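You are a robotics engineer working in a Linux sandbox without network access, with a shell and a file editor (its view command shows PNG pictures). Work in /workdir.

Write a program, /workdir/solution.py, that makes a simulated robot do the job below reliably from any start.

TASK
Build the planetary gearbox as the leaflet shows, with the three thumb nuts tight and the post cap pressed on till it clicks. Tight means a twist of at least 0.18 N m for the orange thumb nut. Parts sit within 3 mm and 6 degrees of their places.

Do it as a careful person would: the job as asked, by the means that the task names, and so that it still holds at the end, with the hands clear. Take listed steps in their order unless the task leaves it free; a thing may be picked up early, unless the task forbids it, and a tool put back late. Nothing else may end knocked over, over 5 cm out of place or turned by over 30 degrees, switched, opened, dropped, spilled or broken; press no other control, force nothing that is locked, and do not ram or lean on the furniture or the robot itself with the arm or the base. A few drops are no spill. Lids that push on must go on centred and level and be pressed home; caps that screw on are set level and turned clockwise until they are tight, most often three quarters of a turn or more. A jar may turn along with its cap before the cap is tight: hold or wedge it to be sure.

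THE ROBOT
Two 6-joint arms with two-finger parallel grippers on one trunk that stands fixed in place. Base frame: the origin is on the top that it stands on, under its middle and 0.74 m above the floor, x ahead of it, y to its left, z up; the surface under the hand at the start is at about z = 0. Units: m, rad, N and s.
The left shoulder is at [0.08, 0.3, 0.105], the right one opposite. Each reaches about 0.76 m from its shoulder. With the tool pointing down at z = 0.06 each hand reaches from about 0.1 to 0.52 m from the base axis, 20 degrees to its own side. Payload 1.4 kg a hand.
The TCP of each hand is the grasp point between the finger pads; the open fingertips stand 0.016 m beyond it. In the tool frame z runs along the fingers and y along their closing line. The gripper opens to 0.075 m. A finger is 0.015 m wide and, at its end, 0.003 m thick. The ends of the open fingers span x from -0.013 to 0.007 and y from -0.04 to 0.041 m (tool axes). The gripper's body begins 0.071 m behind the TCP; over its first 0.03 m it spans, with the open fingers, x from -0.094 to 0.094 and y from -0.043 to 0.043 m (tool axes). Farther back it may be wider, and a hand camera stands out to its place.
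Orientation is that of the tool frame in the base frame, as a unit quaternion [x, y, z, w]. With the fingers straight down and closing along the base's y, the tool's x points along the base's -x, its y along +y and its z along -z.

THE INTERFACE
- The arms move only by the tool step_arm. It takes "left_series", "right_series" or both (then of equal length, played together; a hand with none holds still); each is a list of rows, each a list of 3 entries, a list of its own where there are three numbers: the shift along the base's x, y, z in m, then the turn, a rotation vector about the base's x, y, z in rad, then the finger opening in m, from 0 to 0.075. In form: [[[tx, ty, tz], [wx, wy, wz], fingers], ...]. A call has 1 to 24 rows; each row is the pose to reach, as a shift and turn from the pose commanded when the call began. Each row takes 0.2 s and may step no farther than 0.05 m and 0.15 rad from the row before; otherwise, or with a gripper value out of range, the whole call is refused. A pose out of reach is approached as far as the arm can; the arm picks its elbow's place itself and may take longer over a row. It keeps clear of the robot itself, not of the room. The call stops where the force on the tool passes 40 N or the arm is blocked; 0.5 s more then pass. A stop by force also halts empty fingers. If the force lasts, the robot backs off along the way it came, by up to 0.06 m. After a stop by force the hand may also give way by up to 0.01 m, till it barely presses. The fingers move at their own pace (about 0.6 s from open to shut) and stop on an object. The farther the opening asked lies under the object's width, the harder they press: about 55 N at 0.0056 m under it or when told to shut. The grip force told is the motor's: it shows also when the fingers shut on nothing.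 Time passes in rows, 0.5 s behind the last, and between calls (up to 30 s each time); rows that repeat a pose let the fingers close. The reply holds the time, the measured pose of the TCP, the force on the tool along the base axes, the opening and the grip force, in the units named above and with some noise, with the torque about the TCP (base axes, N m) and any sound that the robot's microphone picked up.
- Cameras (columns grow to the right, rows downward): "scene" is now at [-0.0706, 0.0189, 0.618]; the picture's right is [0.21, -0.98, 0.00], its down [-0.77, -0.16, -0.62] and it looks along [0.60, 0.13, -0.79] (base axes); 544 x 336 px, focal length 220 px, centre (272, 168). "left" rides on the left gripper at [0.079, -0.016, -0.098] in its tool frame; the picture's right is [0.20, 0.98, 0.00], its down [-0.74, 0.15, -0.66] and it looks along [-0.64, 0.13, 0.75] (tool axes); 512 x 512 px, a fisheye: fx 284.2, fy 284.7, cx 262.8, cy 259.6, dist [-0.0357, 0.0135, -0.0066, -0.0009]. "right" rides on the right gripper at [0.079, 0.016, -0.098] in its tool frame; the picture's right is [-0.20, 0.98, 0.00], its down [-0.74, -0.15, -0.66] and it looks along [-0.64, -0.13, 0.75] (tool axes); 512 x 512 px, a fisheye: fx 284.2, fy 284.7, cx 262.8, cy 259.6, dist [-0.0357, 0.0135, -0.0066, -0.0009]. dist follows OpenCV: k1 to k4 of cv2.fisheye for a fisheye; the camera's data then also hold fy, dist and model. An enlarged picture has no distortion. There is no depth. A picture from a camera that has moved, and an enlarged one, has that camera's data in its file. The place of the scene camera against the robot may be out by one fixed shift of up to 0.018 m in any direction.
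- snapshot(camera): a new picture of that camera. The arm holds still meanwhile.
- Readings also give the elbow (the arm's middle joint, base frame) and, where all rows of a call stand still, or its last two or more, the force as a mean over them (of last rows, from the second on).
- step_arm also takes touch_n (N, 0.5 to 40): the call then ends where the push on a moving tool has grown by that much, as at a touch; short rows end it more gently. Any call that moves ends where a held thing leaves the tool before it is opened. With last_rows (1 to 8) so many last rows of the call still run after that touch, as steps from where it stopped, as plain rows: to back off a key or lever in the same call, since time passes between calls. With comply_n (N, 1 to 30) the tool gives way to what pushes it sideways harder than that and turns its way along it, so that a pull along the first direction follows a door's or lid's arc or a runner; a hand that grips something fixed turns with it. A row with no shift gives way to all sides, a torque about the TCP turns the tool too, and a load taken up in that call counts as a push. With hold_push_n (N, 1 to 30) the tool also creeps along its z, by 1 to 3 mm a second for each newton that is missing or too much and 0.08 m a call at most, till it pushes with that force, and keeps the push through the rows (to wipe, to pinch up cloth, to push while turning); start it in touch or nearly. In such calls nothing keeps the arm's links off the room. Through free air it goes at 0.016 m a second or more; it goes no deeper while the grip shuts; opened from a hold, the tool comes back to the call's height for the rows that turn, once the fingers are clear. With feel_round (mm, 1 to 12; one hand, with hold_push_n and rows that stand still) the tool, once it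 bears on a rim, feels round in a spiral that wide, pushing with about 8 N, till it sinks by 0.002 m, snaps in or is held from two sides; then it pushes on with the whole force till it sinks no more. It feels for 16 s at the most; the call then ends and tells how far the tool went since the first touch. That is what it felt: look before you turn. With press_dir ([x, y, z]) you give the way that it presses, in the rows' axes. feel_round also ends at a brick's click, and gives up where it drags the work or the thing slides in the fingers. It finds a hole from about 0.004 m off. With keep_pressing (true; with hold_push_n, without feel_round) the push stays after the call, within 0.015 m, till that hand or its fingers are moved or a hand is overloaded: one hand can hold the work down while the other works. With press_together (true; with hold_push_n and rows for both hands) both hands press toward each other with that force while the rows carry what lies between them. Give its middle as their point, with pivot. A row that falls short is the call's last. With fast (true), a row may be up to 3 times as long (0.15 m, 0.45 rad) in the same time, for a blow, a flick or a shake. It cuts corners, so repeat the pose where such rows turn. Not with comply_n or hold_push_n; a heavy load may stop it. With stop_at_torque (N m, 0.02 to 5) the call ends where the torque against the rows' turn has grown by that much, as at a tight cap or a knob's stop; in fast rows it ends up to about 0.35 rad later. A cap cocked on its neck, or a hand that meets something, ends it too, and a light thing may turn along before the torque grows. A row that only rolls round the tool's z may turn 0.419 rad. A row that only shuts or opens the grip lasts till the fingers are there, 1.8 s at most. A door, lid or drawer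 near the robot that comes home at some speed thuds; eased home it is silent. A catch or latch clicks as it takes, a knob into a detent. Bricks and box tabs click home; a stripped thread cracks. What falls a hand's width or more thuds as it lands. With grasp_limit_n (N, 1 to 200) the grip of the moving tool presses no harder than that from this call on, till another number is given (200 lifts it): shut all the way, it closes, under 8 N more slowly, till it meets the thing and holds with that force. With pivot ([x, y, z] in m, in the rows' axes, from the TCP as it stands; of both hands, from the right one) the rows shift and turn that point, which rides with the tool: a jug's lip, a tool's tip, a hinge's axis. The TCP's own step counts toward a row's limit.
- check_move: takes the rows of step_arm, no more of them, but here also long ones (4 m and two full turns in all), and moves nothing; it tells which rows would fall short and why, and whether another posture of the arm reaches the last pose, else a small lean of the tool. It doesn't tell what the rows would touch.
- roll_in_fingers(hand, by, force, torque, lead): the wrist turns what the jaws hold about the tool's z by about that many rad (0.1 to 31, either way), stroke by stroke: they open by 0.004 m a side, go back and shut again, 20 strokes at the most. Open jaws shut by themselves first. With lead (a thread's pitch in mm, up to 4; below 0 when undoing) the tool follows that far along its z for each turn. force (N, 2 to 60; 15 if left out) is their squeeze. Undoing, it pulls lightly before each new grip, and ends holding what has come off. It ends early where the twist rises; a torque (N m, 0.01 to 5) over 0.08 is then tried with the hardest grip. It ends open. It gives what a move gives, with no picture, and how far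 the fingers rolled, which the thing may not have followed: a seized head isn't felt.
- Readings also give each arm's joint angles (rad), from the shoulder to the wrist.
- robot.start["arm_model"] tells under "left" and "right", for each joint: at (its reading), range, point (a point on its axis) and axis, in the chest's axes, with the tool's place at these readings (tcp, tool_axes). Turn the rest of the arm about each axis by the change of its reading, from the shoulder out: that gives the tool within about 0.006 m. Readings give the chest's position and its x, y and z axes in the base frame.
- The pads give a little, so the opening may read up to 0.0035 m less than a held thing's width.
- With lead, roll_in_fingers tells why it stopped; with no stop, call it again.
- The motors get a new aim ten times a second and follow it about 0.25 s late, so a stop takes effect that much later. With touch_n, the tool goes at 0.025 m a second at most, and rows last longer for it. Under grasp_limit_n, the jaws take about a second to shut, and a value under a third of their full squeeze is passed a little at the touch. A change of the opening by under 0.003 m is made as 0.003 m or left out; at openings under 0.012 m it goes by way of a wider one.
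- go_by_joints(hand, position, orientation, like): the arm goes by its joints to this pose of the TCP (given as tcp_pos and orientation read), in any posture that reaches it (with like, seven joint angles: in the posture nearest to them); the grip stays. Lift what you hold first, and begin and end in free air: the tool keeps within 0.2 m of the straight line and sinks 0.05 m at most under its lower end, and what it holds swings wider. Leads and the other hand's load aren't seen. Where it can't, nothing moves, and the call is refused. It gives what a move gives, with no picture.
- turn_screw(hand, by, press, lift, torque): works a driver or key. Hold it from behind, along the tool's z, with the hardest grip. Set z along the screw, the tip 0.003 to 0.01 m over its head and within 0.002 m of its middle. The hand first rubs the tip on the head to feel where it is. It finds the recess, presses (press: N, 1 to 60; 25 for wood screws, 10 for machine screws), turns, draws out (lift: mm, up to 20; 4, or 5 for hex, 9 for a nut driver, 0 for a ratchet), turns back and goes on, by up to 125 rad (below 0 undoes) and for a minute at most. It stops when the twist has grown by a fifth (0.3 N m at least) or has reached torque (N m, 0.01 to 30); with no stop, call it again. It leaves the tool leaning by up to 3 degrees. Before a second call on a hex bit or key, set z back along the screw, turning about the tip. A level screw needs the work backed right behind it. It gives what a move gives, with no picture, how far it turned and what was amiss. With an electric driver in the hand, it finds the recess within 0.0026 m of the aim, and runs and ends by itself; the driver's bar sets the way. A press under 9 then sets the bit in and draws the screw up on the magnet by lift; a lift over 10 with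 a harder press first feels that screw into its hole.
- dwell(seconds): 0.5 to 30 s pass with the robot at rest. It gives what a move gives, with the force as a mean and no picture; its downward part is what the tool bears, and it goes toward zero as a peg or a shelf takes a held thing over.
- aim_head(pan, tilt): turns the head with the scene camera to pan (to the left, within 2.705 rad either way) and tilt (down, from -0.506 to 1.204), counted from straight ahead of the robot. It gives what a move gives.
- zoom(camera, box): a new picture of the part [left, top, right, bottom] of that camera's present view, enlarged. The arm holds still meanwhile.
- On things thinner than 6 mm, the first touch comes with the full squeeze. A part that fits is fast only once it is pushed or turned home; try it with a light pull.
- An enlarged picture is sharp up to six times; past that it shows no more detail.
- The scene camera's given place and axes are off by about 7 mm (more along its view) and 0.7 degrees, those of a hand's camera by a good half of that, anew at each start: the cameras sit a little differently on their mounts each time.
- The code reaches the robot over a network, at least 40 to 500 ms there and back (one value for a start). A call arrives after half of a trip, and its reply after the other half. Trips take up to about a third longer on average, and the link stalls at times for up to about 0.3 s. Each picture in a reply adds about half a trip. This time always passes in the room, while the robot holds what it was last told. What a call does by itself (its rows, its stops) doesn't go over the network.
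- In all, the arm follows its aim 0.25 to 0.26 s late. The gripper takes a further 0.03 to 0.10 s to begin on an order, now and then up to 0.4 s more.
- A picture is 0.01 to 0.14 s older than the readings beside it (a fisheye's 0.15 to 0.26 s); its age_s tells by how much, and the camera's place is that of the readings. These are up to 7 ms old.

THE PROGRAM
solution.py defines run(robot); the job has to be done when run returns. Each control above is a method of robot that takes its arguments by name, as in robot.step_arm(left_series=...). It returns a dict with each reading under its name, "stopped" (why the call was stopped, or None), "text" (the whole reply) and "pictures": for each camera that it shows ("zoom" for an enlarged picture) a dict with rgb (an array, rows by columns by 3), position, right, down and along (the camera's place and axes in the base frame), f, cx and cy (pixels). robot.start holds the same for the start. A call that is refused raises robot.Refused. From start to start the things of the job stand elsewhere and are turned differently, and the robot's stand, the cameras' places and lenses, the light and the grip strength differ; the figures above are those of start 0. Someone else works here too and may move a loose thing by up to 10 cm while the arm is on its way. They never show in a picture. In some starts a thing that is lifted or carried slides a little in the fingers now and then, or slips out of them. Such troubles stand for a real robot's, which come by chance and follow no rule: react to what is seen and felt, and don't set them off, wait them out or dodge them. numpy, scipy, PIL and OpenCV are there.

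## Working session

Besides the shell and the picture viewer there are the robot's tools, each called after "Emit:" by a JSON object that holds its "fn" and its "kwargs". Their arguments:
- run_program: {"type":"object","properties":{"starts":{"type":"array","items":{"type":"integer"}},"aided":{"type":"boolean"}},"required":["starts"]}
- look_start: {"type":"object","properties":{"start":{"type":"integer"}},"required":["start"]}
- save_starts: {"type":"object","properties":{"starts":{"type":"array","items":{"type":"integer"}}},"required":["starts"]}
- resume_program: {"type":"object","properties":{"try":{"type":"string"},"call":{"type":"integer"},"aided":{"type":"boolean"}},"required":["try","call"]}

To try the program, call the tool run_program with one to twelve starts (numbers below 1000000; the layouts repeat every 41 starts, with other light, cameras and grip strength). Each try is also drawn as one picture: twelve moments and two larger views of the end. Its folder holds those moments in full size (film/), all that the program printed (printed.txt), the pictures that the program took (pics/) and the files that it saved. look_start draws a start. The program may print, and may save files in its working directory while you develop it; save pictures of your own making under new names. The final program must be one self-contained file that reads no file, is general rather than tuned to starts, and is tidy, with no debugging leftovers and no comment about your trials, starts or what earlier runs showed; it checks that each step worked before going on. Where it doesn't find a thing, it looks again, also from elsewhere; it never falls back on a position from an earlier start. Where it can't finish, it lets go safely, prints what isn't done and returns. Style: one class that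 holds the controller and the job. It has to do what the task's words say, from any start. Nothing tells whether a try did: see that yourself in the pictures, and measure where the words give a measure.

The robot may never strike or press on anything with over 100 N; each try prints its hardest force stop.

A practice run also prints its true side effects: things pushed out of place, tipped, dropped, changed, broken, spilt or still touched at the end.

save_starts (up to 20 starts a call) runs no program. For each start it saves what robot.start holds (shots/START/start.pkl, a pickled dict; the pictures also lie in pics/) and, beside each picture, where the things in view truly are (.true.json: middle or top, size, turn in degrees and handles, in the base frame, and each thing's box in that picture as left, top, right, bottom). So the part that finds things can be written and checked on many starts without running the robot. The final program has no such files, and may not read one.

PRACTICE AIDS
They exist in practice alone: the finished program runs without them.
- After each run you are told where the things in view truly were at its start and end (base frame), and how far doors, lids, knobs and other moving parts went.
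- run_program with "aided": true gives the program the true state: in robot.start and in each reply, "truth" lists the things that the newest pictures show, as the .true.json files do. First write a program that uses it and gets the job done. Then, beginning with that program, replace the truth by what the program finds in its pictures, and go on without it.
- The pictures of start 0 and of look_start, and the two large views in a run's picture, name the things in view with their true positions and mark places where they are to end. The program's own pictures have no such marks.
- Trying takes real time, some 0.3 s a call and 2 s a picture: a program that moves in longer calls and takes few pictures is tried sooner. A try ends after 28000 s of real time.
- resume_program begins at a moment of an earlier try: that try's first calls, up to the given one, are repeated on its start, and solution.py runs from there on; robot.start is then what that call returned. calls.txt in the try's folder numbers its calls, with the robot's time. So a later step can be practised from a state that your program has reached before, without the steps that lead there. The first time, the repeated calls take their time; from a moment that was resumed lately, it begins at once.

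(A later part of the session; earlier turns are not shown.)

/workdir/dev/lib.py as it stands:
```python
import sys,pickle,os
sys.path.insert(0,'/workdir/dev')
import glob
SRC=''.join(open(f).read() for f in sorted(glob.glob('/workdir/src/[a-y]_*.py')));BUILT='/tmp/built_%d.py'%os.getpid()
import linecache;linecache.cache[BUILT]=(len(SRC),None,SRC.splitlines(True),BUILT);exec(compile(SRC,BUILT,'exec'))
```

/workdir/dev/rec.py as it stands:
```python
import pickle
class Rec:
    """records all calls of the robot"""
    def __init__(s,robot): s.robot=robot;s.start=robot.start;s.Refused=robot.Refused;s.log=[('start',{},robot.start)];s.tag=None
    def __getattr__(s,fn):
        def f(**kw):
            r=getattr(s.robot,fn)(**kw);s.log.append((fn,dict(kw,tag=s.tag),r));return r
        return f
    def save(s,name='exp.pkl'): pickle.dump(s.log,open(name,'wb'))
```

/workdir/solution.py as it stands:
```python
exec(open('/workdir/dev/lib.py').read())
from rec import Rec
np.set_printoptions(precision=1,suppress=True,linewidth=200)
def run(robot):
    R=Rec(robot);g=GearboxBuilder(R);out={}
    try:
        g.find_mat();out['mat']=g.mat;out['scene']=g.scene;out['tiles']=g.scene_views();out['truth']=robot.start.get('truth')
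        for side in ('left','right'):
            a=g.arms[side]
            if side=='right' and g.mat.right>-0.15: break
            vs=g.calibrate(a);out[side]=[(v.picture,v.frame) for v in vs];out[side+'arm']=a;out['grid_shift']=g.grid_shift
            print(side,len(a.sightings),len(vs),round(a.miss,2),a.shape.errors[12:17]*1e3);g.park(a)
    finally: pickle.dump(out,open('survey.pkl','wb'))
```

```bash
cd /workdir; ls; wc -l src/*.py dev/*.py solution.py
```

```text
data
dev
pics
runs
shots
solution.py
src
start0
  106 src/a_math.py
  119 src/b_shape.py
   76 src/c_parts.py
  104 src/d_fit.py
   89 src/e_arm.py
  165 src/f_grid.py
   61 src/g_room.py
  110 src/p_class.py
  172 src/q_travel.py
   11 dev/an1.py
   17 dev/cal1.py
   46 dev/cal2.py
   28 dev/cal3.py
   44 dev/fitbase.py
   35 dev/fitkin.py
   42 dev/fitshape.py
   54 dev/grid.py
   18 dev/gripview.py
   92 dev/kin.py
    5 dev/lib.py
   19 dev/mkviews.py
   12 dev/mkviews7.py
   27 dev/mont.py
    9 dev/rec.py
   56 dev/shapes.py
   21 dev/views.py
   13 solution.py
 1551 total
```

```bash
cd /workdir; cat solution.py; cat dev/lib.py dev/rec.py dev/mont.py; cat src/a_math.py src/b_shape.py
```

```text
exec(open('/workdir/dev/lib.py').read())
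from rec import Rec
np.set_printoptions(precision=1,suppress=True,linewidth=200)
def run(robot):
    R=Rec(robot);g=GearboxBuilder(R);out={}
    try:
        g.find_mat();out['mat']=g.mat;out['scene']=g.scene;out['tiles']=g.scene_views();out['truth']=robot.start.get('truth')
        for side in ('left','right'):
            a=g.arms[side]
            if side=='right' and g.mat.right>-0.15: break
            vs=g.calibrate(a);out[side]=[(v.picture,v.frame) for v in vs];out[side+'arm']=a;out['grid_shift']=g.grid_shift
            print(side,len(a.sightings),len(vs),round(a.miss,2),a.shape.errors[12:17]*1e3);g.park(a)
    finally: pickle.dump(out,open('survey.pkl','wb'))
import sys,pickle,os
sys.path.insert(0,'/workdir/dev')
import glob
SRC=''.join(open(f).read() for f in sorted(glob.glob('/workdir/src/[a-y]_*.py')));BUILT='/tmp/built_%d.py'%os.getpid()
import linecache;linecache.cache[BUILT]=(len(SRC),None,SRC.splitlines(True),BUILT);exec(compile(SRC,BUILT,'exec'))
import pickle
class Rec:
    """records all calls of the robot"""
    def __init__(s,robot): s.robot=robot;s.start=robot.start;s.Refused=robot.Refused;s.log=[('start',{},robot.start)];s.tag=None
    def __getattr__(s,fn):
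        def f(**kw):
            r=getattr(s.robot,fn)(**kw);s.log.append((fn,dict(kw,tag=s.tag),r));return r
        return f
    def save(s,name='exp.pkl'): pickle.dump(s.log,open(name,'wb'))
import sys
from PIL import Image, ImageDraw
def mont(files, out, cols=2, scale=1.0, label=True):
    ims=[Image.open(f).convert('RGB') for f in files]
    ims=[i.resize((int(i.width*scale),int(i.height*scale)),Image.LANCZOS) for i in ims]
    w=max(i.width for i in ims);h=max(i.height for i in ims)
    rows=(len(ims)+cols-1)//cols
    M=Image.new('RGB',(w*cols,h*rows))
    for k,i in enumerate(ims):
        if label:
            d=ImageDraw.Draw(i); d.rectangle([0,0,110,11],fill=(0,0,0)); d.text((2,0),files[k].split('/')[-1][:-4],fill=(255,255,0))
        M.paste(i,((k%cols)*w,(k//cols)*h))
    M.save(out)
if __name__=='__main__':
    mont(sys.argv[4:],sys.argv[1],int(sys.argv[2]),float(sys.argv[3]))
def monta(ims,out='/tmp/m.png',cols=3,scale=1.0,labels=None,flip=False):
    import numpy as np
    ims=[Image.fromarray(np.ascontiguousarray(i[::-1,::-1] if flip else i)) for i in ims]
    if scale!=1: ims=[i.resize((int(i.width*scale),int(i.height*scale)),Image.LANCZOS) for i in ims]
    w=max(i.width for i in ims);h=max(i.height for i in ims)
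    rows=(len(ims)+cols-1)//cols
    M=Image.new('RGB',(w*cols,h*rows))
    for k,i in enumerate(ims):
        if labels is not None:
            d=ImageDraw.Draw(i); t=str(labels[k]); d.rectangle([0,0,6*len(t)+4,11],fill=(0,0,0)); d.text((2,0),t,fill=(255,255,0))
        M.paste(i,((k%cols)*w,(k//cols)*h))
    M.save(out)
import time
from types import SimpleNamespace

import cv2
import numpy as np
from scipy.optimize import least_squares
from scipy.spatial.transform import Rotation

MM = 0.001
UP = np.array([0.0, 0.0, 1.0])


# ---------------------------------------------------------------- poses and cameras

def turn(vector):
    """Rotation matrix of a rotation vector."""
    return cv2.Rodrigues(np.asarray(vector, float).reshape(3, 1))[0]


def turn_vector(matrix):
    return Rotation.from_matrix(matrix[:3, :3]).as_rotvec()


def pose(position=(0, 0, 0), rotation=None):
    result = np.eye(4)
    result[:3, 3] = position
    if rotation is not None:
        result[:3, :3] = rotation
    return result


def upright(x, y, z=0.0, yaw=0.0):
    return pose((x, y, z), turn((0, 0, yaw)))


def inverse(frame):
    return pose(-frame[:3, :3].T @ frame[:3, 3], frame[:3, :3].T)


def apply(frame, points):
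    return np.asarray(points) @ frame[:3, :3].T + frame[:3, 3]


def nudged(frame, step):
    """The frame shifted by step[:3] and turned about its own origin by step[3:], in outer axes."""
    return pose(frame[:3, 3] + step[:3], turn(step[3:]) @ frame[:3, :3])


def difference(goal, frame):
    """The step that nudges frame onto goal."""
    return np.r_[goal[:3, 3] - frame[:3, 3], turn_vector(goal[:3, :3] @ frame[:3, :3].T)]


def yaw_of(frame):
    return np.arctan2(frame[1, 0] - frame[0, 1], frame[0, 0] + frame[1, 1])


def tilt_of(frame):
    return np.arccos(np.clip(frame[2, 2], -1, 1))


def wrapped(angle, period=2 * np.pi):
    return (angle + period / 2) % period - period / 2


def unit(vectors):
    return vectors / (np.linalg.norm(vectors, axis=-1, keepdims=True) + 1e-12)


def camera_pose(picture):
    axes = np.array([picture['right'], picture['down'], picture['along']]).T
    return pose(picture['position'], Rotation.from_matrix(axes).as_matrix())


def project(picture, points):
    """Array coordinates (column, row) of points that are given in the camera's frame."""
    flat, depth = points[..., :2], points[..., 2:]
    centre = np.array([picture['cx'], picture['cy']]) - 0.5
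    if picture.get('model') != 'fisheye':
        return picture['f'] * flat / np.maximum(depth, 1e-3) + centre
    radius = np.linalg.norm(flat, axis=-1, keepdims=True) + 1e-12
    angle = np.arctan2(radius, depth)
    bent = angle * np.polyval([*picture['dist'][::-1], 1], angle ** 2)
    return flat / radius * bent * [picture['f'], picture['fy']] + centre


def rays(picture, pixels):
    """Unit rays in the camera's frame through array coordinates."""
    flat = np.asarray(pixels, float) + 0.5 - [picture['cx'], picture['cy']]
    flat = flat / [picture['f'], picture.get('fy', picture['f'])]
    if picture.get('model') != 'fisheye':
        return unit(np.concatenate([flat, np.ones_like(flat[..., :1])], -1))
    bent = angle = np.linalg.norm(flat, axis=-1, keepdims=True) + 1e-12
    for _ in range(6):
        angle = bent / np.polyval([*picture['dist'][::-1], 1], angle ** 2)
    return np.concatenate([flat / bent * np.sin(angle), np.cos(angle)], -1)


def sample(image, pixels):
    """Bilinear samples of an image at an array of (column, row) pairs."""
    grid = pixels.astype(np.float32).reshape(-1, 2)
    count = len(grid)
    grid = np.concatenate([grid, np.zeros((-count % 256 or 256, 2), np.float32)]).reshape(-1, 256, 2)
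    values = cv2.remap(image, grid, None, cv2.INTER_LINEAR, borderMode=cv2.BORDER_REPLICATE)
    return values.reshape(-1, *image.shape[2:])[:count].reshape(*pixels.shape[:-1], *image.shape[2:])


# ---------------------------------------------------------------- solids
# A loft is a stack of closed outlines (levels by corners by x, y, z), from the bottom up, in mm.

def polar(radius, angle):
    return np.stack(np.broadcast_arrays(radius * np.cos(angle), radius * np.sin(angle)), -1)


def stacked(levels):
    return np.array([np.c_[outline, np.full(len(outline), z)] for outline, z in levels])


def prism(outline, bottom, top):
    return stacked([(outline, bottom), (outline, top)])


def turned(profile, at=(0, 0), sides=48):
    """A round loft from (radius, height) pairs."""
    angles = np.arange(sides) * 2 * np.pi / sides
    return stacked([(polar(radius, angles) + at, z) for radius, z in profile])


def toothed(count, flank, phase=0.0):
    """Outline of a wheel whose teeth have the flank [(radius, half width), ...], from the inside out."""
    radii, halves = np.array(flank, float).T
    angles = np.arcsin(halves / radii)
    one = np.r_[-angles, angles[::-1]] + phase
    return np.concatenate([polar(np.r_[radii, radii[::-1]], one + k * 2 * np.pi / count) for k in range(count)])


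def spoked(count, hub, half, end, length, phase=0.0):
    """Outline of a hub with flat spokes that end in discs."""
    root, neck = np.arcsin(half / hub), np.pi - np.arcsin(min(half / end, 1))
    if end <= half:
        neck = np.pi / 2
    spoke = np.concatenate([polar(end, np.linspace(-neck, neck, 21)) + (length, 0),
                            polar(hub, np.linspace(root, 2 * np.pi / count - root, 3 + 36 // count))])
    return np.concatenate([spoke @ turn((0, 0, phase + k * 2 * np.pi / count))[:2, :2].T for k in range(count)])


def boxed(left, right, near, far, corner=0.0):
    """Outline of a rectangle, with rounded corners if a radius is given."""
    middles = [(right - corner, far - corner), (left + corner, far - corner),
               (left + corner, near + corner), (right - corner, near + corner)]
    steps = np.linspace(0, 1, 7 if corner else 1)
    return np.concatenate([polar(corner, (k + steps) * np.pi / 2) + middle for k, middle in enumerate(middles)])


def loft_edges(loft, sign):
    """Ends and the two face normals of all edges of a loft; sign is -1 for a hole."""
    onward = np.roll(loft, -1, axis=1)
    sides = sign * unit(np.cross(onward[1:] - loft[:-1], loft[1:] - onward[:-1]))
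    cap = np.broadcast_to(UP, (1, *loft.shape[1:]))
    faces = np.concatenate([-cap, sides, cap])
    level = (loft, onward, faces[:-1], faces[1:])
    rising = (loft[:-1], loft[1:], sides, np.roll(sides, 1, axis=1))
    return [np.concatenate([a.reshape(-1, 3), b.reshape(-1, 3)]) for a, b in zip(level, rising)]


def make_model(solids, holes=(), spacing=0.7, cell=0.5):
    """Edge samples (for fitting), voxels (for sight lines) and skin points (for clearance), in m."""
    lofts = [(loft, 1) for loft in solids] + [(loft, -1) for loft in holes]
    start, end, first, second = map(np.concatenate, zip(*[loft_edges(*item) for item in lofts]))
    length = np.linalg.norm(end - start, axis=1)
    marks = np.arange(spacing / 2, length.sum(), spacing)
    edge = np.searchsorted(np.cumsum(length), marks)
    share = (1 - (np.cumsum(length)[edge] - marks) / length[edge])[:, None]
    points = start[edge] * (1 - share) + end[edge] * share
    low = points.min(0) - 2 * cell
    size = np.ceil((points.max(0) - low) / cell).astype(int) + 3
    voxels = np.zeros(size[::-1], np.uint8)
    for loft, sign in lofts:
        heights = loft[:, 0, 2]
        for layer in range(size[2]):
            z = low[2] + layer * cell
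            if heights[0] - (sign < 0) * cell <= z <= heights[-1] + (sign < 0) * cell:
                k = np.clip(np.searchsorted(heights, z), 1, len(heights) - 1)
                part = np.clip((z - heights[k - 1]) / (heights[k] - heights[k - 1] + 1e-9), 0, 1)
                outline = loft[k - 1, :, :2] * (1 - part) + loft[k, :, :2] * part
                corners = np.round((outline - low[:2]) / cell * 16).astype(np.int32)
                cv2.fillPoly(voxels[layer], [corners], int(sign > 0), shift=4)
    core = np.array([cv2.erode(layer, np.ones((3, 3), np.uint8)) for layer in voxels]) > 0
    inner = core & np.roll(core, 1, 0) & np.roll(core, -1, 0)
    skin = np.argwhere((voxels > 0) & ~inner)[:, ::-1] * cell + low
    return SimpleNamespace(
        points=points * MM, along=unit(end - start)[edge], first=first[edge], second=second[edge],
        crease=np.sum(first * second, 1)[edge] < 0.88, voxels=core, low=low * MM, cell=cell * MM,
        high=(low + (size - 1) * cell) * MM, skin=thinned(skin * MM, 0.7 * MM), edge=edge, share=share)


def thinned(points, spacing):
    """One point of each cube of that size."""
    cubes = np.floor((points - points.min(0)) / spacing).astype(np.int64)
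    return points[np.unique(cubes @ [1, 1 << 20, 1 << 40], return_index=True)[1]]


def filled(model, points):
    """Whether points in the model's frame lie in its material."""
    index = np.rint((points - model.low) / model.cell).astype(int)
    index = np.clip(index, 0, np.array(model.voxels.shape[::-1]) - 1)
    return model.voxels[index[..., 2], index[..., 1], index[..., 0]]


def hidden_by(model, points, eye):
    """Whether the model blocks the lines from points to the eye, all in the model's frame."""
    way = unit(eye - points)
    bounds = (np.stack([model.low, model.high])[:, None] - points) / np.where(np.abs(way) < 1e-9, 1e-9, way)
    enter = np.maximum(bounds.min(0).max(1), 1.2 * MM)
    leave = np.minimum(bounds.max(0).min(1), np.linalg.norm(eye - points, axis=1))
    hidden = np.zeros(len(points), bool)
    stride = 2 * model.cell
    while True:
        todo = np.flatnonzero((enter < leave) & ~hidden)
        if not len(todo):
            return hidden
        steps = enter[todo, None] + stride * np.arange(16)
        hidden[todo] = filled(model, points[todo, None] + way[todo, None] * steps[..., None]).any(1)
        enter[todo] += 16 * stride
```

```bash
cd /workdir; cat src/c_parts.py src/d_fit.py src/e_arm.py
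```

```text
# ---------------------------------------------------------------- the parts of the kit (mm, standing upright)

THIRDS = np.radians([90, 210, 330])
STUDS, PINS = polar(62.2, THIRDS), polar(30.1, THIRDS + np.pi)
POST_TOP, STUD_TOP, PIN_TOP = 89.0, 78.0, 30.7


def rod(radius, bottom, top, chamfer=0.0, at=(0, 0)):
    tip = [(radius, top - chamfer), (radius - chamfer, top)] if chamfer else [(radius, top)]
    return turned([(radius, bottom), *tip], at, 24 if radius < 6 else 48 if radius < 20 else 96)


def gear(flank, bevelled, phase=0.0):
    middle, end = toothed(12, flank, phase), toothed(12, bevelled, phase)
    return stacked([(end, 0), (middle, 1.6), (middle, 12.4), (end, 14)])


def part_shapes():
    """The solids and the holes of each kind of part."""
    gaps = toothed(36, [(43.5, 2.9), (45.2, 2.35), (48.0, 1.25)])
    wide_gaps = toothed(36, [(43.7, 3.15), (45.2, 2.9), (48.0, 1.8)])
    lobes = [toothed(14, [(12.15 - less, 2.3), (12.55 - less, 1.7), (12.9 - less, 0.6)]) for less in (0, 0.6)]
    return {
        'base': ([prism(boxed(-70.2, 70.2, -58.2, 76.2, 7.5), 0, 10), rod(4.8, 10, POST_TOP, 1.6),
                  *[rod(2.75, 10, STUD_TOP, 0.85, at) for at in STUDS]], []),
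        'bearing': ([turned([(14.4, 0), (15, 0.6), (15, 8.4), (14.4, 9), (12.3, 9), (12.29, 8.7), (8.06, 8.7),
                             (8.05, 9)])], [rod(5.1, 0, 9)]),
        'carrier': ([prism(spoked(3, 14, 8, 8, 30.1, -np.pi / 2), 0, 7.5),
                     *[rod(4, 7.5, PIN_TOP, 1.6, at) for at in PINS]], [rod(5.2, 0, 7.5)]),
        'ring': ([rod(56.2, 17.3, 30.7, 0.6), *[rod(8.45, 0, 48, 0.6, at) for at in STUDS]],
                 [stacked([(gaps, 17.3), (gaps, 29.3), (wide_gaps, 30.7)]),
                  *[rod(3.35, 0, 48, 0, at) for at in STUDS]]),
        'planet': ([gear([(12.35, 1.86), (14.5, 1.98), (16.97, 0.74)], [(11.85, 0.92), (14.5, 0.48), (15.75, 0.21)]),
                    rod(9, 14, 27, 0.63)], [turned([(4.3, 0), (4.3, 26.4), (4.9, 27)])]),
        'sun': ([gear([(12, 1.57), (13.9, 2.06), (16.85, 0.73)], [(11.5, 0.8), (13.9, 0.5), (15.7, 0.2)], np.pi / 12),
                 rod(11.5, 14, 41, 0.7), prism(boxed(-8, 8, -8, 8), 41, 50)], [rod(5.1, 0, 50)]),
        'cover': ([prism(spoked(3, 21, 8, 9.5, 62.2, np.pi / 2), 0, 8)],
                  [rod(12.25, 0, 8), *[rod(3.45, 0, 8, 0, at) for at in STUDS]]),
        'nut': ([rod(6, 0, 5.5), stacked([(lobes[0], 5.5), (lobes[0], 15.2), (lobes[1], 15.8)]), rod(4.35, 15.79, 15.81)],
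                [rod(3.3, 0, 15.81)]),
        'crank': ([prism(spoked(1, 15.5, 7, 7.5, 35), 0, 10), rod(7.5, 10, 36, 2, (35, 0))],
                  [prism(boxed(-8.45, 8.45, -8.45, 8.45), 0, 10)]),
        'cap': ([turned([(9.6, 0), (10, 0.4), (10, 9.2), (9.5, 10.15), (10, 11.1), (10, 13.5), (8.5, 15)])], []),
    }


# ---------------------------------------------------------------- the gripper (mm, tool frame)

def finger_shape(grown=0.0):
    """The finger on the side of +y, its pad at y = 0."""
    sections = [(-71, -94, 4, 25), (-57, -94, 4, 25), (-45, -61, 3.3, 21), (-28, -41.5, 2.4, 14),
                (-14, -29.5, 1.6, 8.3), (0, -18, 0.9, 5.7), (15.5 + grown, -4.5, 0, 3)]
    return stacked([(boxed(back - grown, 7 + grown, inner - grown, outer + grown), z)
                    for z, back, inner, outer in sections])


def hull_points(model, fine, coarse):
    return np.concatenate([thinned(model.points, fine), thinned(model.skin, coarse)])


def make_gripper():
    """Points on a finger and on the rest of the hand, and both fingers a little enlarged, as they block the view."""
    finger = make_model([finger_shape()], cell=1.0)
    body = make_model([prism(boxed(-94, 8, -44, 44), -92, -63), prism(boxed(-15, 80, -24, 24), -128, -114),
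                       prism(boxed(73, 107, -33, 33), -131, -96)], cell=2.0)
    grown = finger_shape(2.0)
    return SimpleNamespace(
        finger=hull_points(finger, 2.5 * MM, 6 * MM), body=hull_points(body, 7 * MM, 9 * MM),
        blockers=[make_model([loft], cell=1.0) for loft in (grown, grown[:, ::-1] * [1, -1, 1])])


def hand_points(gripper, opening):
    finger = gripper.finger + (0, opening / 2, 0)
    return np.concatenate([finger, finger * [1, -1, 1], gripper.body])

# ---------------------------------------------------------------- fitting a model to pictures
# A view is a picture with the pose of its camera; a body is a model with a pose.

def make_view(picture, frame):
    shades = np.sqrt(picture['rgb'].astype(np.float32) + 8)
    red, green, blue = cv2.split(shades)
    tones = cv2.merge([(red + green + blue) / 3, 1.3 * (red - green), 1.3 * ((red + green) / 2 - blue)])
    return SimpleNamespace(picture=picture, frame=frame, tones=tones, size=np.array(tones.shape[1::-1]), blurs={})


def blurred(view, sigma):
    if sigma not in view.blurs:
        view.blurs[sigma] = cv2.GaussianBlur(view.tones, (0, 0), sigma)
    return view.blurs[sigma]


def pixels_of(view, points):
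    return project(view.picture, apply(inverse(view.frame), points))


def in_view(view, points, margin=4):
    local = apply(inverse(view.frame), points)
    pixels = project(view.picture, local)
    return (local[..., 2] > 0.02) & np.all((pixels > margin) & (pixels < view.size - margin), -1)


def unhidden(view, points, bodies):
    free = np.ones(len(points), bool)
    for model, frame in bodies:
        back = inverse(frame)
        free[free] = ~hidden_by(model, apply(back, points[free]), apply(back, view.frame[:3, 3]))
    return free


def visible_edges(view, model, frame, others=(), most=900):
    """Indices of the model's edge samples that show in the view, and which of them lie on its outline."""
    sight = apply(inverse(frame), view.frame[:3, 3]) - model.points
    first, second = np.sum(model.first * sight, 1) > 0, np.sum(model.second * sight, 1) > 0
    index = np.flatnonzero((first != second) | (model.crease & first))
    index = index[in_view(view, apply(frame, model.points[index]))]
    index = index[np.linspace(0, len(index) - 1, min(len(index), 2 * most)).astype(int)]
    lifted = model.points[index] + 0.3 * MM * unit(model.first[index] + model.second[index])
    index = index[unhidden(view, apply(frame, lifted), [(model, frame), *others])]
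    index = index[np.linspace(0, len(index) - 1, min(len(index), most)).astype(int)]
    return index, first[index] != second[index]


def edge_lines(view, model, frame, index):
    """Points, pixels and unit normals in the picture of some edge samples."""
    points = apply(frame, model.points[index])
    pixels = pixels_of(view, points)
    along = unit(pixels_of(view, points + 0.1 * MM * model.along[index] @ frame[:3, :3].T) - pixels)
    return points, pixels, along[:, ::-1] * [1, -1]


def find_edges(view, pixels, normals, reach):
    """For each line, the offset along its normal to the likeliest edge within reach pixels, and its weight."""
    stride = max(1.0, reach / 6)
    image = blurred(view, round(0.8 * stride, 1))
    offsets = np.arange(-8, 9) * stride * 0.75
    across = pixels[:, None] + normals[:, None] * offsets[:, None]
    aside = normals[:, None, ::-1] * [1, -1] * 1.5 * stride
    profile = sum(sample(image, across + k * aside) for k in (-1, 0, 1)) / 3
    slope = np.linalg.norm(profile[:, 2:] - profile[:, :-2], axis=2)
    before, middle, after = slope[:, :-2], slope[:, 1:-1], slope[:, 2:]
    shift = 0.5 * (after - before) / np.maximum(2 * middle - before - after, 1e-6)
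    where = offsets[2:-2] + np.clip(shift, -0.5, 0.5) * stride * 0.75
    strength = ((middle >= before) & (middle > after)) * middle ** 2 / (middle ** 2 + 0.35 ** 2)
    best = np.argmax(strength * np.exp(-2 * (where / reach) ** 2), 1)
    rows = np.arange(len(pixels))
    return where[rows, best], strength[rows, best]


def fit_pose(views, model, frame, doubt, others=(), reaches=(12, 8, 5, 3, 2, 2), prior=None):
    """Refine a pose by the edges in the views. doubt holds the six deviations of the prior pose.

    Returns the pose and the share of the model's edges that the pictures confirm."""
    prior = frame if prior is None else prior
    firmness = 1 / np.maximum(np.asarray(doubt, float), 1e-6) ** 2
    confirmed = 0.0
    for stage, reach in enumerate(reaches):
        if stage % 2 == 0:
            chosen = [visible_edges(view, model, frame, others) for view in views]
        for _ in range(2):
            matrix, vector = np.diag(firmness), firmness * difference(prior, frame)
            hits = []
            for view, (index, outline) in zip(views, chosen):
                if len(index) < 10:
                    continue
                points, pixels, normals = edge_lines(view, model, frame, index)
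                offset, strength = find_edges(view, pixels, normals, reach)
                slopes = np.stack([np.sum((pixels_of(view, points + 1e-5 * axis) - pixels) * normals, 1) / 1e-5
                                   for axis in np.eye(3)], 1)
                jacobian = np.c_[slopes, np.cross(points - frame[:3, 3], slopes)]
                weight = strength * np.where(outline, 1, 0.6) / (1 + (offset / (0.35 * reach)) ** 2) ** 2
                weight = weight * 0.4 / reach ** 2
                matrix = matrix + jacobian.T @ (jacobian * weight[:, None])
                vector = vector + jacobian.T @ (weight * offset)
                hits.append(strength * (np.abs(offset) < 1.5))
            frame = nudged(frame, np.linalg.solve(matrix, vector))
            confirmed = np.concatenate(hits).mean() if hits else 0.0
    return frame, confirmed


# ---------------------------------------------------------------- arm kinematics
# Joint angles: turn of the foot, shoulder, elbow, wrist pitch, wrist side, roll; alike for both arms.

OPEN = 0.075
JOINT_PLAY = np.array([0.0018, 0.0035, 0.003, 0.0065, 0.007, 0.008])
JOINT_WEIGHT = np.array([1.0, 1.5, 1.5, 1.0, 1.0, 0.6])
PARKED = np.array([0.0, -0.7, 1.7, 1.3, 0.0, 0.0])


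def read_pose(reply, side):
    return pose(reply[side + '_tcp_pos'], Rotation.from_quat(reply[side + '_orientation']).as_matrix())


def arm_geometry(start, side):
    """Link lengths and joint limits from the robot's own model of an arm."""
    model, real = start['arm_model'][side], [0, 1, 3, 4, 5, 6]
    points = np.array(model['point'])[real] + start['chest position']
    axes, at = unit(np.array(model['axis'])[real]), np.array(model['at'])[real]
    tool = np.array(model['tool_axes'])
    tcp = np.array(model['tcp']) + start['chest position']
    signs = np.sign([axes[0, 2], 1, 1, 1, axes[4] @ tool[0], axes[5] @ tool[2]])
    wrist = points[4] + axes[4] * ((points[5] - points[4]) @ axes[4])
    upper, fore = points[2] - points[1], points[3] - points[2]
    bend = np.arccos(unit(upper) @ unit(fore)) - at[2]
    limits = (np.array(model['range'])[real] - [[0], [0], [-bend], [bend], [np.pi / 2], [0]]) * signs[:, None]
    return SimpleNamespace(
        foot=np.r_[points[0, :2], points[1, 2]], shoulder=np.linalg.norm((points[1] - points[0])[:2]),
        upper=np.linalg.norm(upper), fore=np.linalg.norm(fore), wrist=np.linalg.norm(wrist - points[3]),
        hand=tool @ (tcp - wrist), low=limits.min(1), high=limits.max(1),
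        camera=inverse(read_pose(start, side)) @ camera_pose(start['pictures'][side]))


def link_frames(arm, angles):
    """Frames at the shoulder, the elbow, the wrist's pitch joint, the wrist's centre and the TCP."""
    frame = pose(arm.foot, turn((0, 0, angles[0]))) @ pose((arm.shoulder, 0, 0), turn((0, angles[1], 0)))
    frames = [frame]
    for shift, rotation in (((0, 0, arm.upper), turn((0, angles[2], 0))), ((0, 0, arm.fore), turn((0, angles[3], 0))),
                            ((0, 0, arm.wrist), turn((angles[4], 0, 0)) @ turn((0, 0, angles[5]))), (arm.hand, None)):
        frames.append(frames[-1] @ pose(shift, rotation))
    return frames


def forward(arm, angles):
    return link_frames(arm, angles)[-1]


def backward(arm, tool):
    """Joint angles for a pose of the TCP, or None where the links are too short."""
    wrist = tool[:3, 3] - tool[:3, :3] @ arm.hand - arm.foot
    heading = np.arctan2(wrist[1], wrist[0])
    local = turn((0, 0, -heading)) @ tool[:3, :3]
    pitch = np.arctan2(local[0, 2], local[2, 2]) % (2 * np.pi)
    out = np.hypot(wrist[0], wrist[1]) - arm.shoulder - arm.wrist * np.sin(pitch)
    rise = wrist[2] - arm.wrist * np.cos(pitch)
    cosine = (out ** 2 + rise ** 2 - arm.upper ** 2 - arm.fore ** 2) / (2 * arm.upper * arm.fore)
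    if abs(cosine) > 1:
        return None
    elbow = np.arccos(cosine)
    shoulder = np.arctan2(out, rise) - np.arctan2(arm.fore * np.sin(elbow), arm.upper + arm.fore * cosine)
    return np.array([heading, shoulder, elbow, pitch - shoulder - elbow,
                     -np.arcsin(local[1, 2]), np.arctan2(local[1, 0], local[1, 1])])


def jacobian(arm, angles):
    tool = forward(arm, angles)
    return np.array([difference(forward(arm, angles + 1e-5 * joint), tool) / 1e-5 for joint in np.eye(6)]).T


def hand_pose(position, yaw, tilt):
    """The fingers point down, tilted away from the camera's side toward the heading yaw."""
    return pose(position, turn((0, 0, yaw)) @ turn((0, np.pi - tilt, 0)))


def zoom_box(picture, points, least=0.15):
    """The box of a camera's picture whose enlargement just shows these points of the camera's frame."""
    flat = points[:, :2] / np.maximum(points[:, 2:], 0.02)
    centre, half = (flat.min(0) + flat.max(0)) / 2, np.ptp(flat, axis=0) / 2
    size = np.array(picture['rgb'].shape[1::-1])
    half = size / size.max() * max(least, (half * size.max() / size).max())
    wanted = np.r_[centre - half, centre + half]
    box = np.tile(project(picture, np.r_[centre, 1.0]), 2) + [-20, -20, 20, 20]
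    for _ in range(30):
        corners = rays(picture, box[[[0, 1], [2, 1], [0, 3], [2, 3]]] - 0.5)
        corners = corners[:, :2] / np.maximum(corners[:, 2:], 0.1)
        box += (wanted - np.r_[corners.min(0), corners.max(0)]) * picture['f'] * 0.6 / (1 + 1.5 * np.max(wanted ** 2))
        box = np.clip(box, [0, 0, 20, 20], np.r_[size - 20, size])
    return [round(float(edge), 1) for edge in box]
```

```bash
cd /workdir; cat src/f_grid.py src/g_room.py
```

```text
# ---------------------------------------------------------------- the cutting mat as a measuring grid

GRID_PITCH, GRID_BOLD, GRID_HEIGHT, MAT_LENGTH = 0.01, 5, 0.55 * MM, 0.64


def log_colours(picture, blur):
    return np.log(cv2.GaussianBlur(picture['rgb'].astype(np.float32), (0, 0), blur) + 4)


def mat_tint(picture, frame):
    """The logarithm of the blue mat's colour in a picture, or None if it hardly shows."""
    pixels = np.mgrid[:picture['rgb'].shape[1]:3, :picture['rgb'].shape[0]:3].reshape(2, -1).T
    x, y, _ = on_plane(frame, rays(picture, pixels)).T
    shades = log_colours(picture, 2)[pixels[:, 1], pixels[:, 0]]
    blueness = shades[:, 2] - shades[:, 0]
    shades = shades[(x > 0.15) & (x < 0.47) & (np.abs(y) < 0.4) & (blueness > 0.1) & (blueness < 0.6) & (shades[:, 1] > 4)]
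    return np.median(shades, 0) if len(shades) > 300 else None


def mat_pixels(picture, tint):
    shades = log_colours(picture, 2) - tint
    blueness = shades[..., 2] - shades[..., 0]
    return (blueness > -0.12) & (blueness < 0.25) & (shades[..., 1] > -0.8)


def grid_ridges(picture, tint):
    """Pixels on the mat's pale lines, with the lines' normals and strengths."""
    shade = cv2.GaussianBlur(picture['rgb'][..., :2].astype(np.float32).sum(2), (0, 0), 1)
    x, y = cv2.Sobel(shade, -1, 1, 0) / 8, cv2.Sobel(shade, -1, 0, 1) / 8
    xx, yy, xy = (cv2.Sobel(shade, -1, *order) / 4 for order in ((2, 0), (0, 2), (1, 1)))
    spread = np.hypot((xx - yy) / 2, xy)
    across, along = spread - (xx + yy) / 2, spread + (xx + yy) / 2
    normals = polar(1, np.arctan2(2 * xy, xx - yy) / 2 + np.pi / 2)
    shift = (x * normals[..., 0] + y * normals[..., 1]) / np.maximum(across, 1e-3)
    on_mat = cv2.erode(mat_pixels(picture, tint).astype(np.uint8), np.ones((7, 7))) > 0
    found = on_mat & (across > 2) & (np.abs(along) < 0.3 * across) & (np.abs(shift) < 0.5)
    return np.argwhere(found)[:, ::-1] + normals[found] * shift[found, None], normals[found], across[found]


def on_plane(frame, directions, height=0.0):
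    """Where rays of a camera meet a level plane."""
    ways = directions @ frame[:3, :3].T
    return frame[:3, 3] + ways * (height - frame[2, 3]) / np.minimum(ways[..., 2:], -0.02)


def level_by_lines(frame, planes, weights, widths):
    """Turn a camera so that each line's plane of sight holds the x or the y axis. Also tells which."""
    for width in [*widths, None]:
        normals = planes @ frame[:3, :3].T
        runs = np.argmin(np.abs(normals[:, :2]), 1)
        misses = np.abs(normals[:, :2]).min(1) * np.sign(normals[np.arange(len(runs)), runs])
        if width is None:
            return frame, runs, np.abs(misses) < 0.12
        slopes = np.cross(normals, np.eye(3)[runs])
        weighted = slopes * (weights * np.exp(-(misses / width) ** 2))[:, None]
        frame = nudged(frame, np.r_[0, 0, 0, -np.linalg.solve(weighted.T @ slopes + np.eye(3), weighted.T @ misses)])


def camera_by_grid(picture, frame, span, askew=False):
    """The camera's pose by the grid between two values of y, up to whole bold squares; None if too little shows."""
    tint = mat_tint(picture, frame)
    if tint is None:
        return None
    pixels, normals, strength = grid_ridges(picture, tint)
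    sight, beside = rays(picture, pixels), rays(picture, pixels + normals)
    ground = on_plane(frame, sight)
    use = ((sight @ frame[2, :3]) < -0.4) & (ground[:, 1] > span[0]) & (ground[:, 1] < span[1])
    if use.sum() < 800:
        return None
    sight, beside, strength = sight[use], beside[use], strength[use]
    planes = unit(np.cross(sight, rays(picture, pixels + normals[:, ::-1] * [-1, 1])[use]))
    widths = np.repeat([0.2, 0.1, 0.06, 0.04, 0.04], 3) if askew else []
    frame, runs, use = level_by_lines(frame, planes, np.minimum(strength, 8), widths)
    sight, beside, strength, axis = sight[use], beside[use], strength[use], 1 - runs[use]
    rows = np.arange(len(axis))
    slant = (on_plane(frame, sight) - frame[:3, 3])[:, :2] / frame[2, 3]
    apart = np.linalg.norm(slant - np.median(slant, 0), axis=1)
    heights = frame[2, 3] + np.arange(-0.04, 0.04, 0.0004)
    waves = np.exp(2j * np.pi / GRID_PITCH * np.outer(heights, slant[rows, axis]) - (apart / 0.35) ** 2)
    waves = np.stack([waves[:, axis == k].sum(1) for k in (0, 1)], 1)
    best = np.argmax(np.abs(waves).sum(1))
    phase = wrapped(-np.angle(waves[best]) / (2 * np.pi) * GRID_PITCH - frame[:2, 3], GRID_PITCH)
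    frame = nudged(frame, np.r_[phase, heights[best] + GRID_HEIGHT - frame[2, 3], 0, 0, 0])
    for radius in np.repeat([0.3, 0.5, 0.8, 1.2, 3, 3], 3):
        ground = on_plane(frame, sight, GRID_HEIGHT)
        pixel = np.abs(on_plane(frame, beside, GRID_HEIGHT) - ground)[rows, axis] + 1e-5
        misses = wrapped(ground[rows, axis], GRID_PITCH) / pixel
        reach = ground - frame[:3, 3]
        slopes = np.eye(3)[axis] - UP * (reach[rows, axis] / reach[:, 2])[:, None]
        slopes = np.c_[slopes, np.cross(reach, slopes)] / pixel[:, None]
        use = (apart < radius) & (pixel < 0.0017)
        weighted = slopes * (use / (1 + (misses / 0.4) ** 2))[:, None]
        frame = nudged(frame, -np.linalg.solve(weighted.T @ slopes + 1e3 * np.eye(6), weighted.T @ misses))
    if min(np.sum(use & (axis == k)) for k in (0, 1)) < 200 or np.mean(np.abs(misses[use]) < 0.5) < 0.7:
        return None
    number = np.rint(ground[rows, axis] / GRID_PITCH).astype(int) % GRID_BOLD
    for k in (0, 1):
        lines = use & (axis == k)
        bold = np.bincount(number[lines], strength[lines], GRID_BOLD) / (np.bincount(number[lines], None, GRID_BOLD) + 9)
        frame[k, 3] -= wrapped(np.argmax(bold), GRID_BOLD) * GRID_PITCH
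    return frame


# ---------------------------------------------------------------- an arm's true pose
# Its errors: joint offsets (6), joint gains (6), shift and lean of the foot (6), camera mount (6), wrist length (1).

ERROR_DOUBT = np.r_[0.02, 0.03, 0.03, 0.06, 0.04, 0.04, 0.003, 0.005, 0.005, 0.005, 0.008, 0.005,
                    0.05, 0.05, 0.01, 0.02, 0.03, 1e-5, 0.003, 0.003, 0.006, 0.01, 0.01, 0.01, 0.002]
USUAL_ANGLES = np.array([0.0, 0.3, 1.5, 1.1, 0.0, 0.0])


def corrected(arm, errors):
    """The arm as it truly is."""
    shape = SimpleNamespace(**{**vars(arm), 'wrist': arm.wrist + errors[24]})
    shape.offset, shape.gain = errors[:6] - errors[6:12] * USUAL_ANGLES, 1 + errors[6:12]
    shape.stand = pose(arm.foot + errors[12:15], turn(errors[15:18])) @ pose(-arm.foot)
    shape.camera = arm.camera @ pose(errors[18:21], turn(errors[21:24]))
    shape.errors = errors
    return shape


def true_tool(shape, angles):
    return shape.stand @ forward(shape, angles * shape.gain + shape.offset)


def angles_for(shape, tool, margin=0.04):
    """The readings at which the tool truly has this pose, or None if they are not within the limits."""
    angles = backward(shape, inverse(shape.stand) @ tool)
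    if angles is None:
        return None
    angles = (angles - shape.offset) / shape.gain
    return angles if joint_room(shape, angles) > margin else None


def joint_room(shape, angles):
    """How far the nearest joint is from its limit or the elbow from being stretched."""
    return min(np.min(angles - shape.low), np.min(shape.high - angles), angles[2] - 0.25)


def fit_errors(arm, sightings, errors):
    """Errors that explain pairs of readings and camera poses by the grid, and the median miss in mm."""
    def misses(scaled, period=GRID_PITCH * GRID_BOLD):
        shape = corrected(arm, scaled * ERROR_DOUBT)
        back = inverse(shape.camera)
        steps = np.array([difference(seen @ back, true_tool(shape, angles)) for angles, seen in sightings])
        if period:
            steps[:, :2] = wrapped(steps[:, :2], period)
        return steps

    def solve(scaled, scale):
        def residuals(values):
            steps = misses(values) / scale
            return np.r_[(steps / (1 + np.sum(steps ** 2, 1, keepdims=True) / 20) ** 0.4).ravel(), values]
        return least_squares(residuals, scaled, max_nfev=25).x

    scaled = errors / ERROR_DOUBT
    if not errors.any():
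        scaled = solve(scaled, np.array([1e3, 1e3, 0.002, 0.006, 0.006, 0.006]))
        waves = np.exp(2j * np.pi * misses(scaled)[:, :2] / (GRID_PITCH * GRID_BOLD)).mean(0)
        scaled[12:14] += np.angle(waves) / (2 * np.pi) * GRID_PITCH * GRID_BOLD / ERROR_DOUBT[12:14]
        scaled = solve(scaled, np.array([0.002, 0.002, 0.001, 0.004, 0.004, 0.004]))
    scaled = solve(scaled, np.array([0.0005, 0.0005, 0.0003, 0.0015, 0.0015, 0.002]))
    return scaled * ERROR_DOUBT, np.median(np.linalg.norm(misses(scaled)[:, :3], axis=1)) / MM


# ---------------------------------------------------------------- clearance

def relief(bodies, centre, half, cell):
    """For each millimetre of height, the level distance to anything that high, round a centre."""
    low, count = np.asarray(centre[:2]) - half, int(2 * half / cell)
    heights = np.zeros((count, count), np.uint8)
    for model, frame in bodies:
        points = apply(frame, model.skin)
        index = np.floor((points[:, :2] - low) / cell).astype(int)
        inside = np.all((index >= 0) & (index < count), 1)
        np.maximum.at(heights, tuple(index[inside].T), np.clip(np.rint(points[inside, 2] / MM), 0, 250).astype(np.uint8))
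    heights = cv2.morphologyEx(heights, cv2.MORPH_CLOSE, np.ones((2, 2), np.uint8), borderValue=0)
    levels = np.unique(heights)
    layers = [cv2.distanceTransform(np.uint8(heights <= level), cv2.DIST_L2, 5) for level in levels]
    return SimpleNamespace(low=low, cell=cell, layers=(np.minimum(layers, 0.05 / cell) - 0.5) * cell,
                           layer_at=np.searchsorted(levels, np.arange(256), 'right') - 1)


def room_in(land, points):
    """The least level distance from some points to the things that reach as high as they are."""
    index = np.clip(((points[:, :2] - land.low) / land.cell).astype(int), 0, land.layers.shape[1] - 1)
    layer = land.layer_at[np.clip(points[:, 2] / MM, 0, 255).astype(int)]
    return float(land.layers[layer, index[:, 0], index[:, 1]].min())


HAND_BALLS = np.array([[-44, 0, -115, 34], [-44, 0, -165, 38], [-68, 30, -72, 34], [-68, -30, -72, 34],
                       [-18, 32, -68, 32], [-18, -32, -68, 32], [-15, 0, -25, 36], [0, 0, 0, 20], [35, 0, -120, 22],
                       [90, 16, -113, 22], [90, -16, -113, 22]]) * MM


def arm_balls(shape, angles):
    """Rows of x, y, z and radius that hold the foot and the upper arm, the forearm, and the hand of an arm."""
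    shoulder, elbow, pitch, _, tool = shape.stand @ np.array(link_frames(shape, angles * shape.gain + shape.offset))
    column = [[*shape.foot[:2], z, 0.048] for z in (0.03, 0.07, 0.11)]
    upper = np.linspace([*shoulder[:3, 3], 0.036], [*elbow[:3, 3], 0.046], 7)
    fore = np.linspace([*apply(elbow, (-0.045, 0, 0)), 0.048], [*pitch[:3, 3], 0.042], 7)
    motor = [[*apply(pitch, (out, 0, shape.wrist)), 0.04] for out in (-0.065, 0)]
    return np.r_[column, upper], fore, np.r_[motor, np.c_[apply(tool, HAND_BALLS[:, :3]), HAND_BALLS[:, 3]]]


def ball_gap(some, others):
    return np.min(np.linalg.norm(some[:, None, :3] - others[:, :3], axis=2) - some[:, None, 3] - others[:, 3])


def with_wrist_at(shape, angles, out, height):
    """A posture like the given one, with the wrist at that distance from the foot and that height, or None."""
    for pitch in np.arange(min(angles[1:4].sum(), np.pi), 2.0, -0.08):
        rotation = turn((0, pitch, 0))
        raised = backward(shape, pose(np.r_[shape.foot[:2] + (out, 0), height] + rotation @ shape.hand, rotation))
        if raised is not None and joint_room(shape, raised) > 0.05:
            return np.r_[angles[0], raised[1:4], angles[4:]]
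    return None


def along_path(corners):
    """A function from 0 to 1 that runs through some postures."""
    corners = np.array(corners)
    marks = np.r_[0, np.cumsum(np.linalg.norm(np.diff(corners, axis=0) * JOINT_WEIGHT, axis=1) + 1e-6)]
    return lambda share: np.array([np.interp(share * marks[-1], marks, column) for column in corners.T])
```

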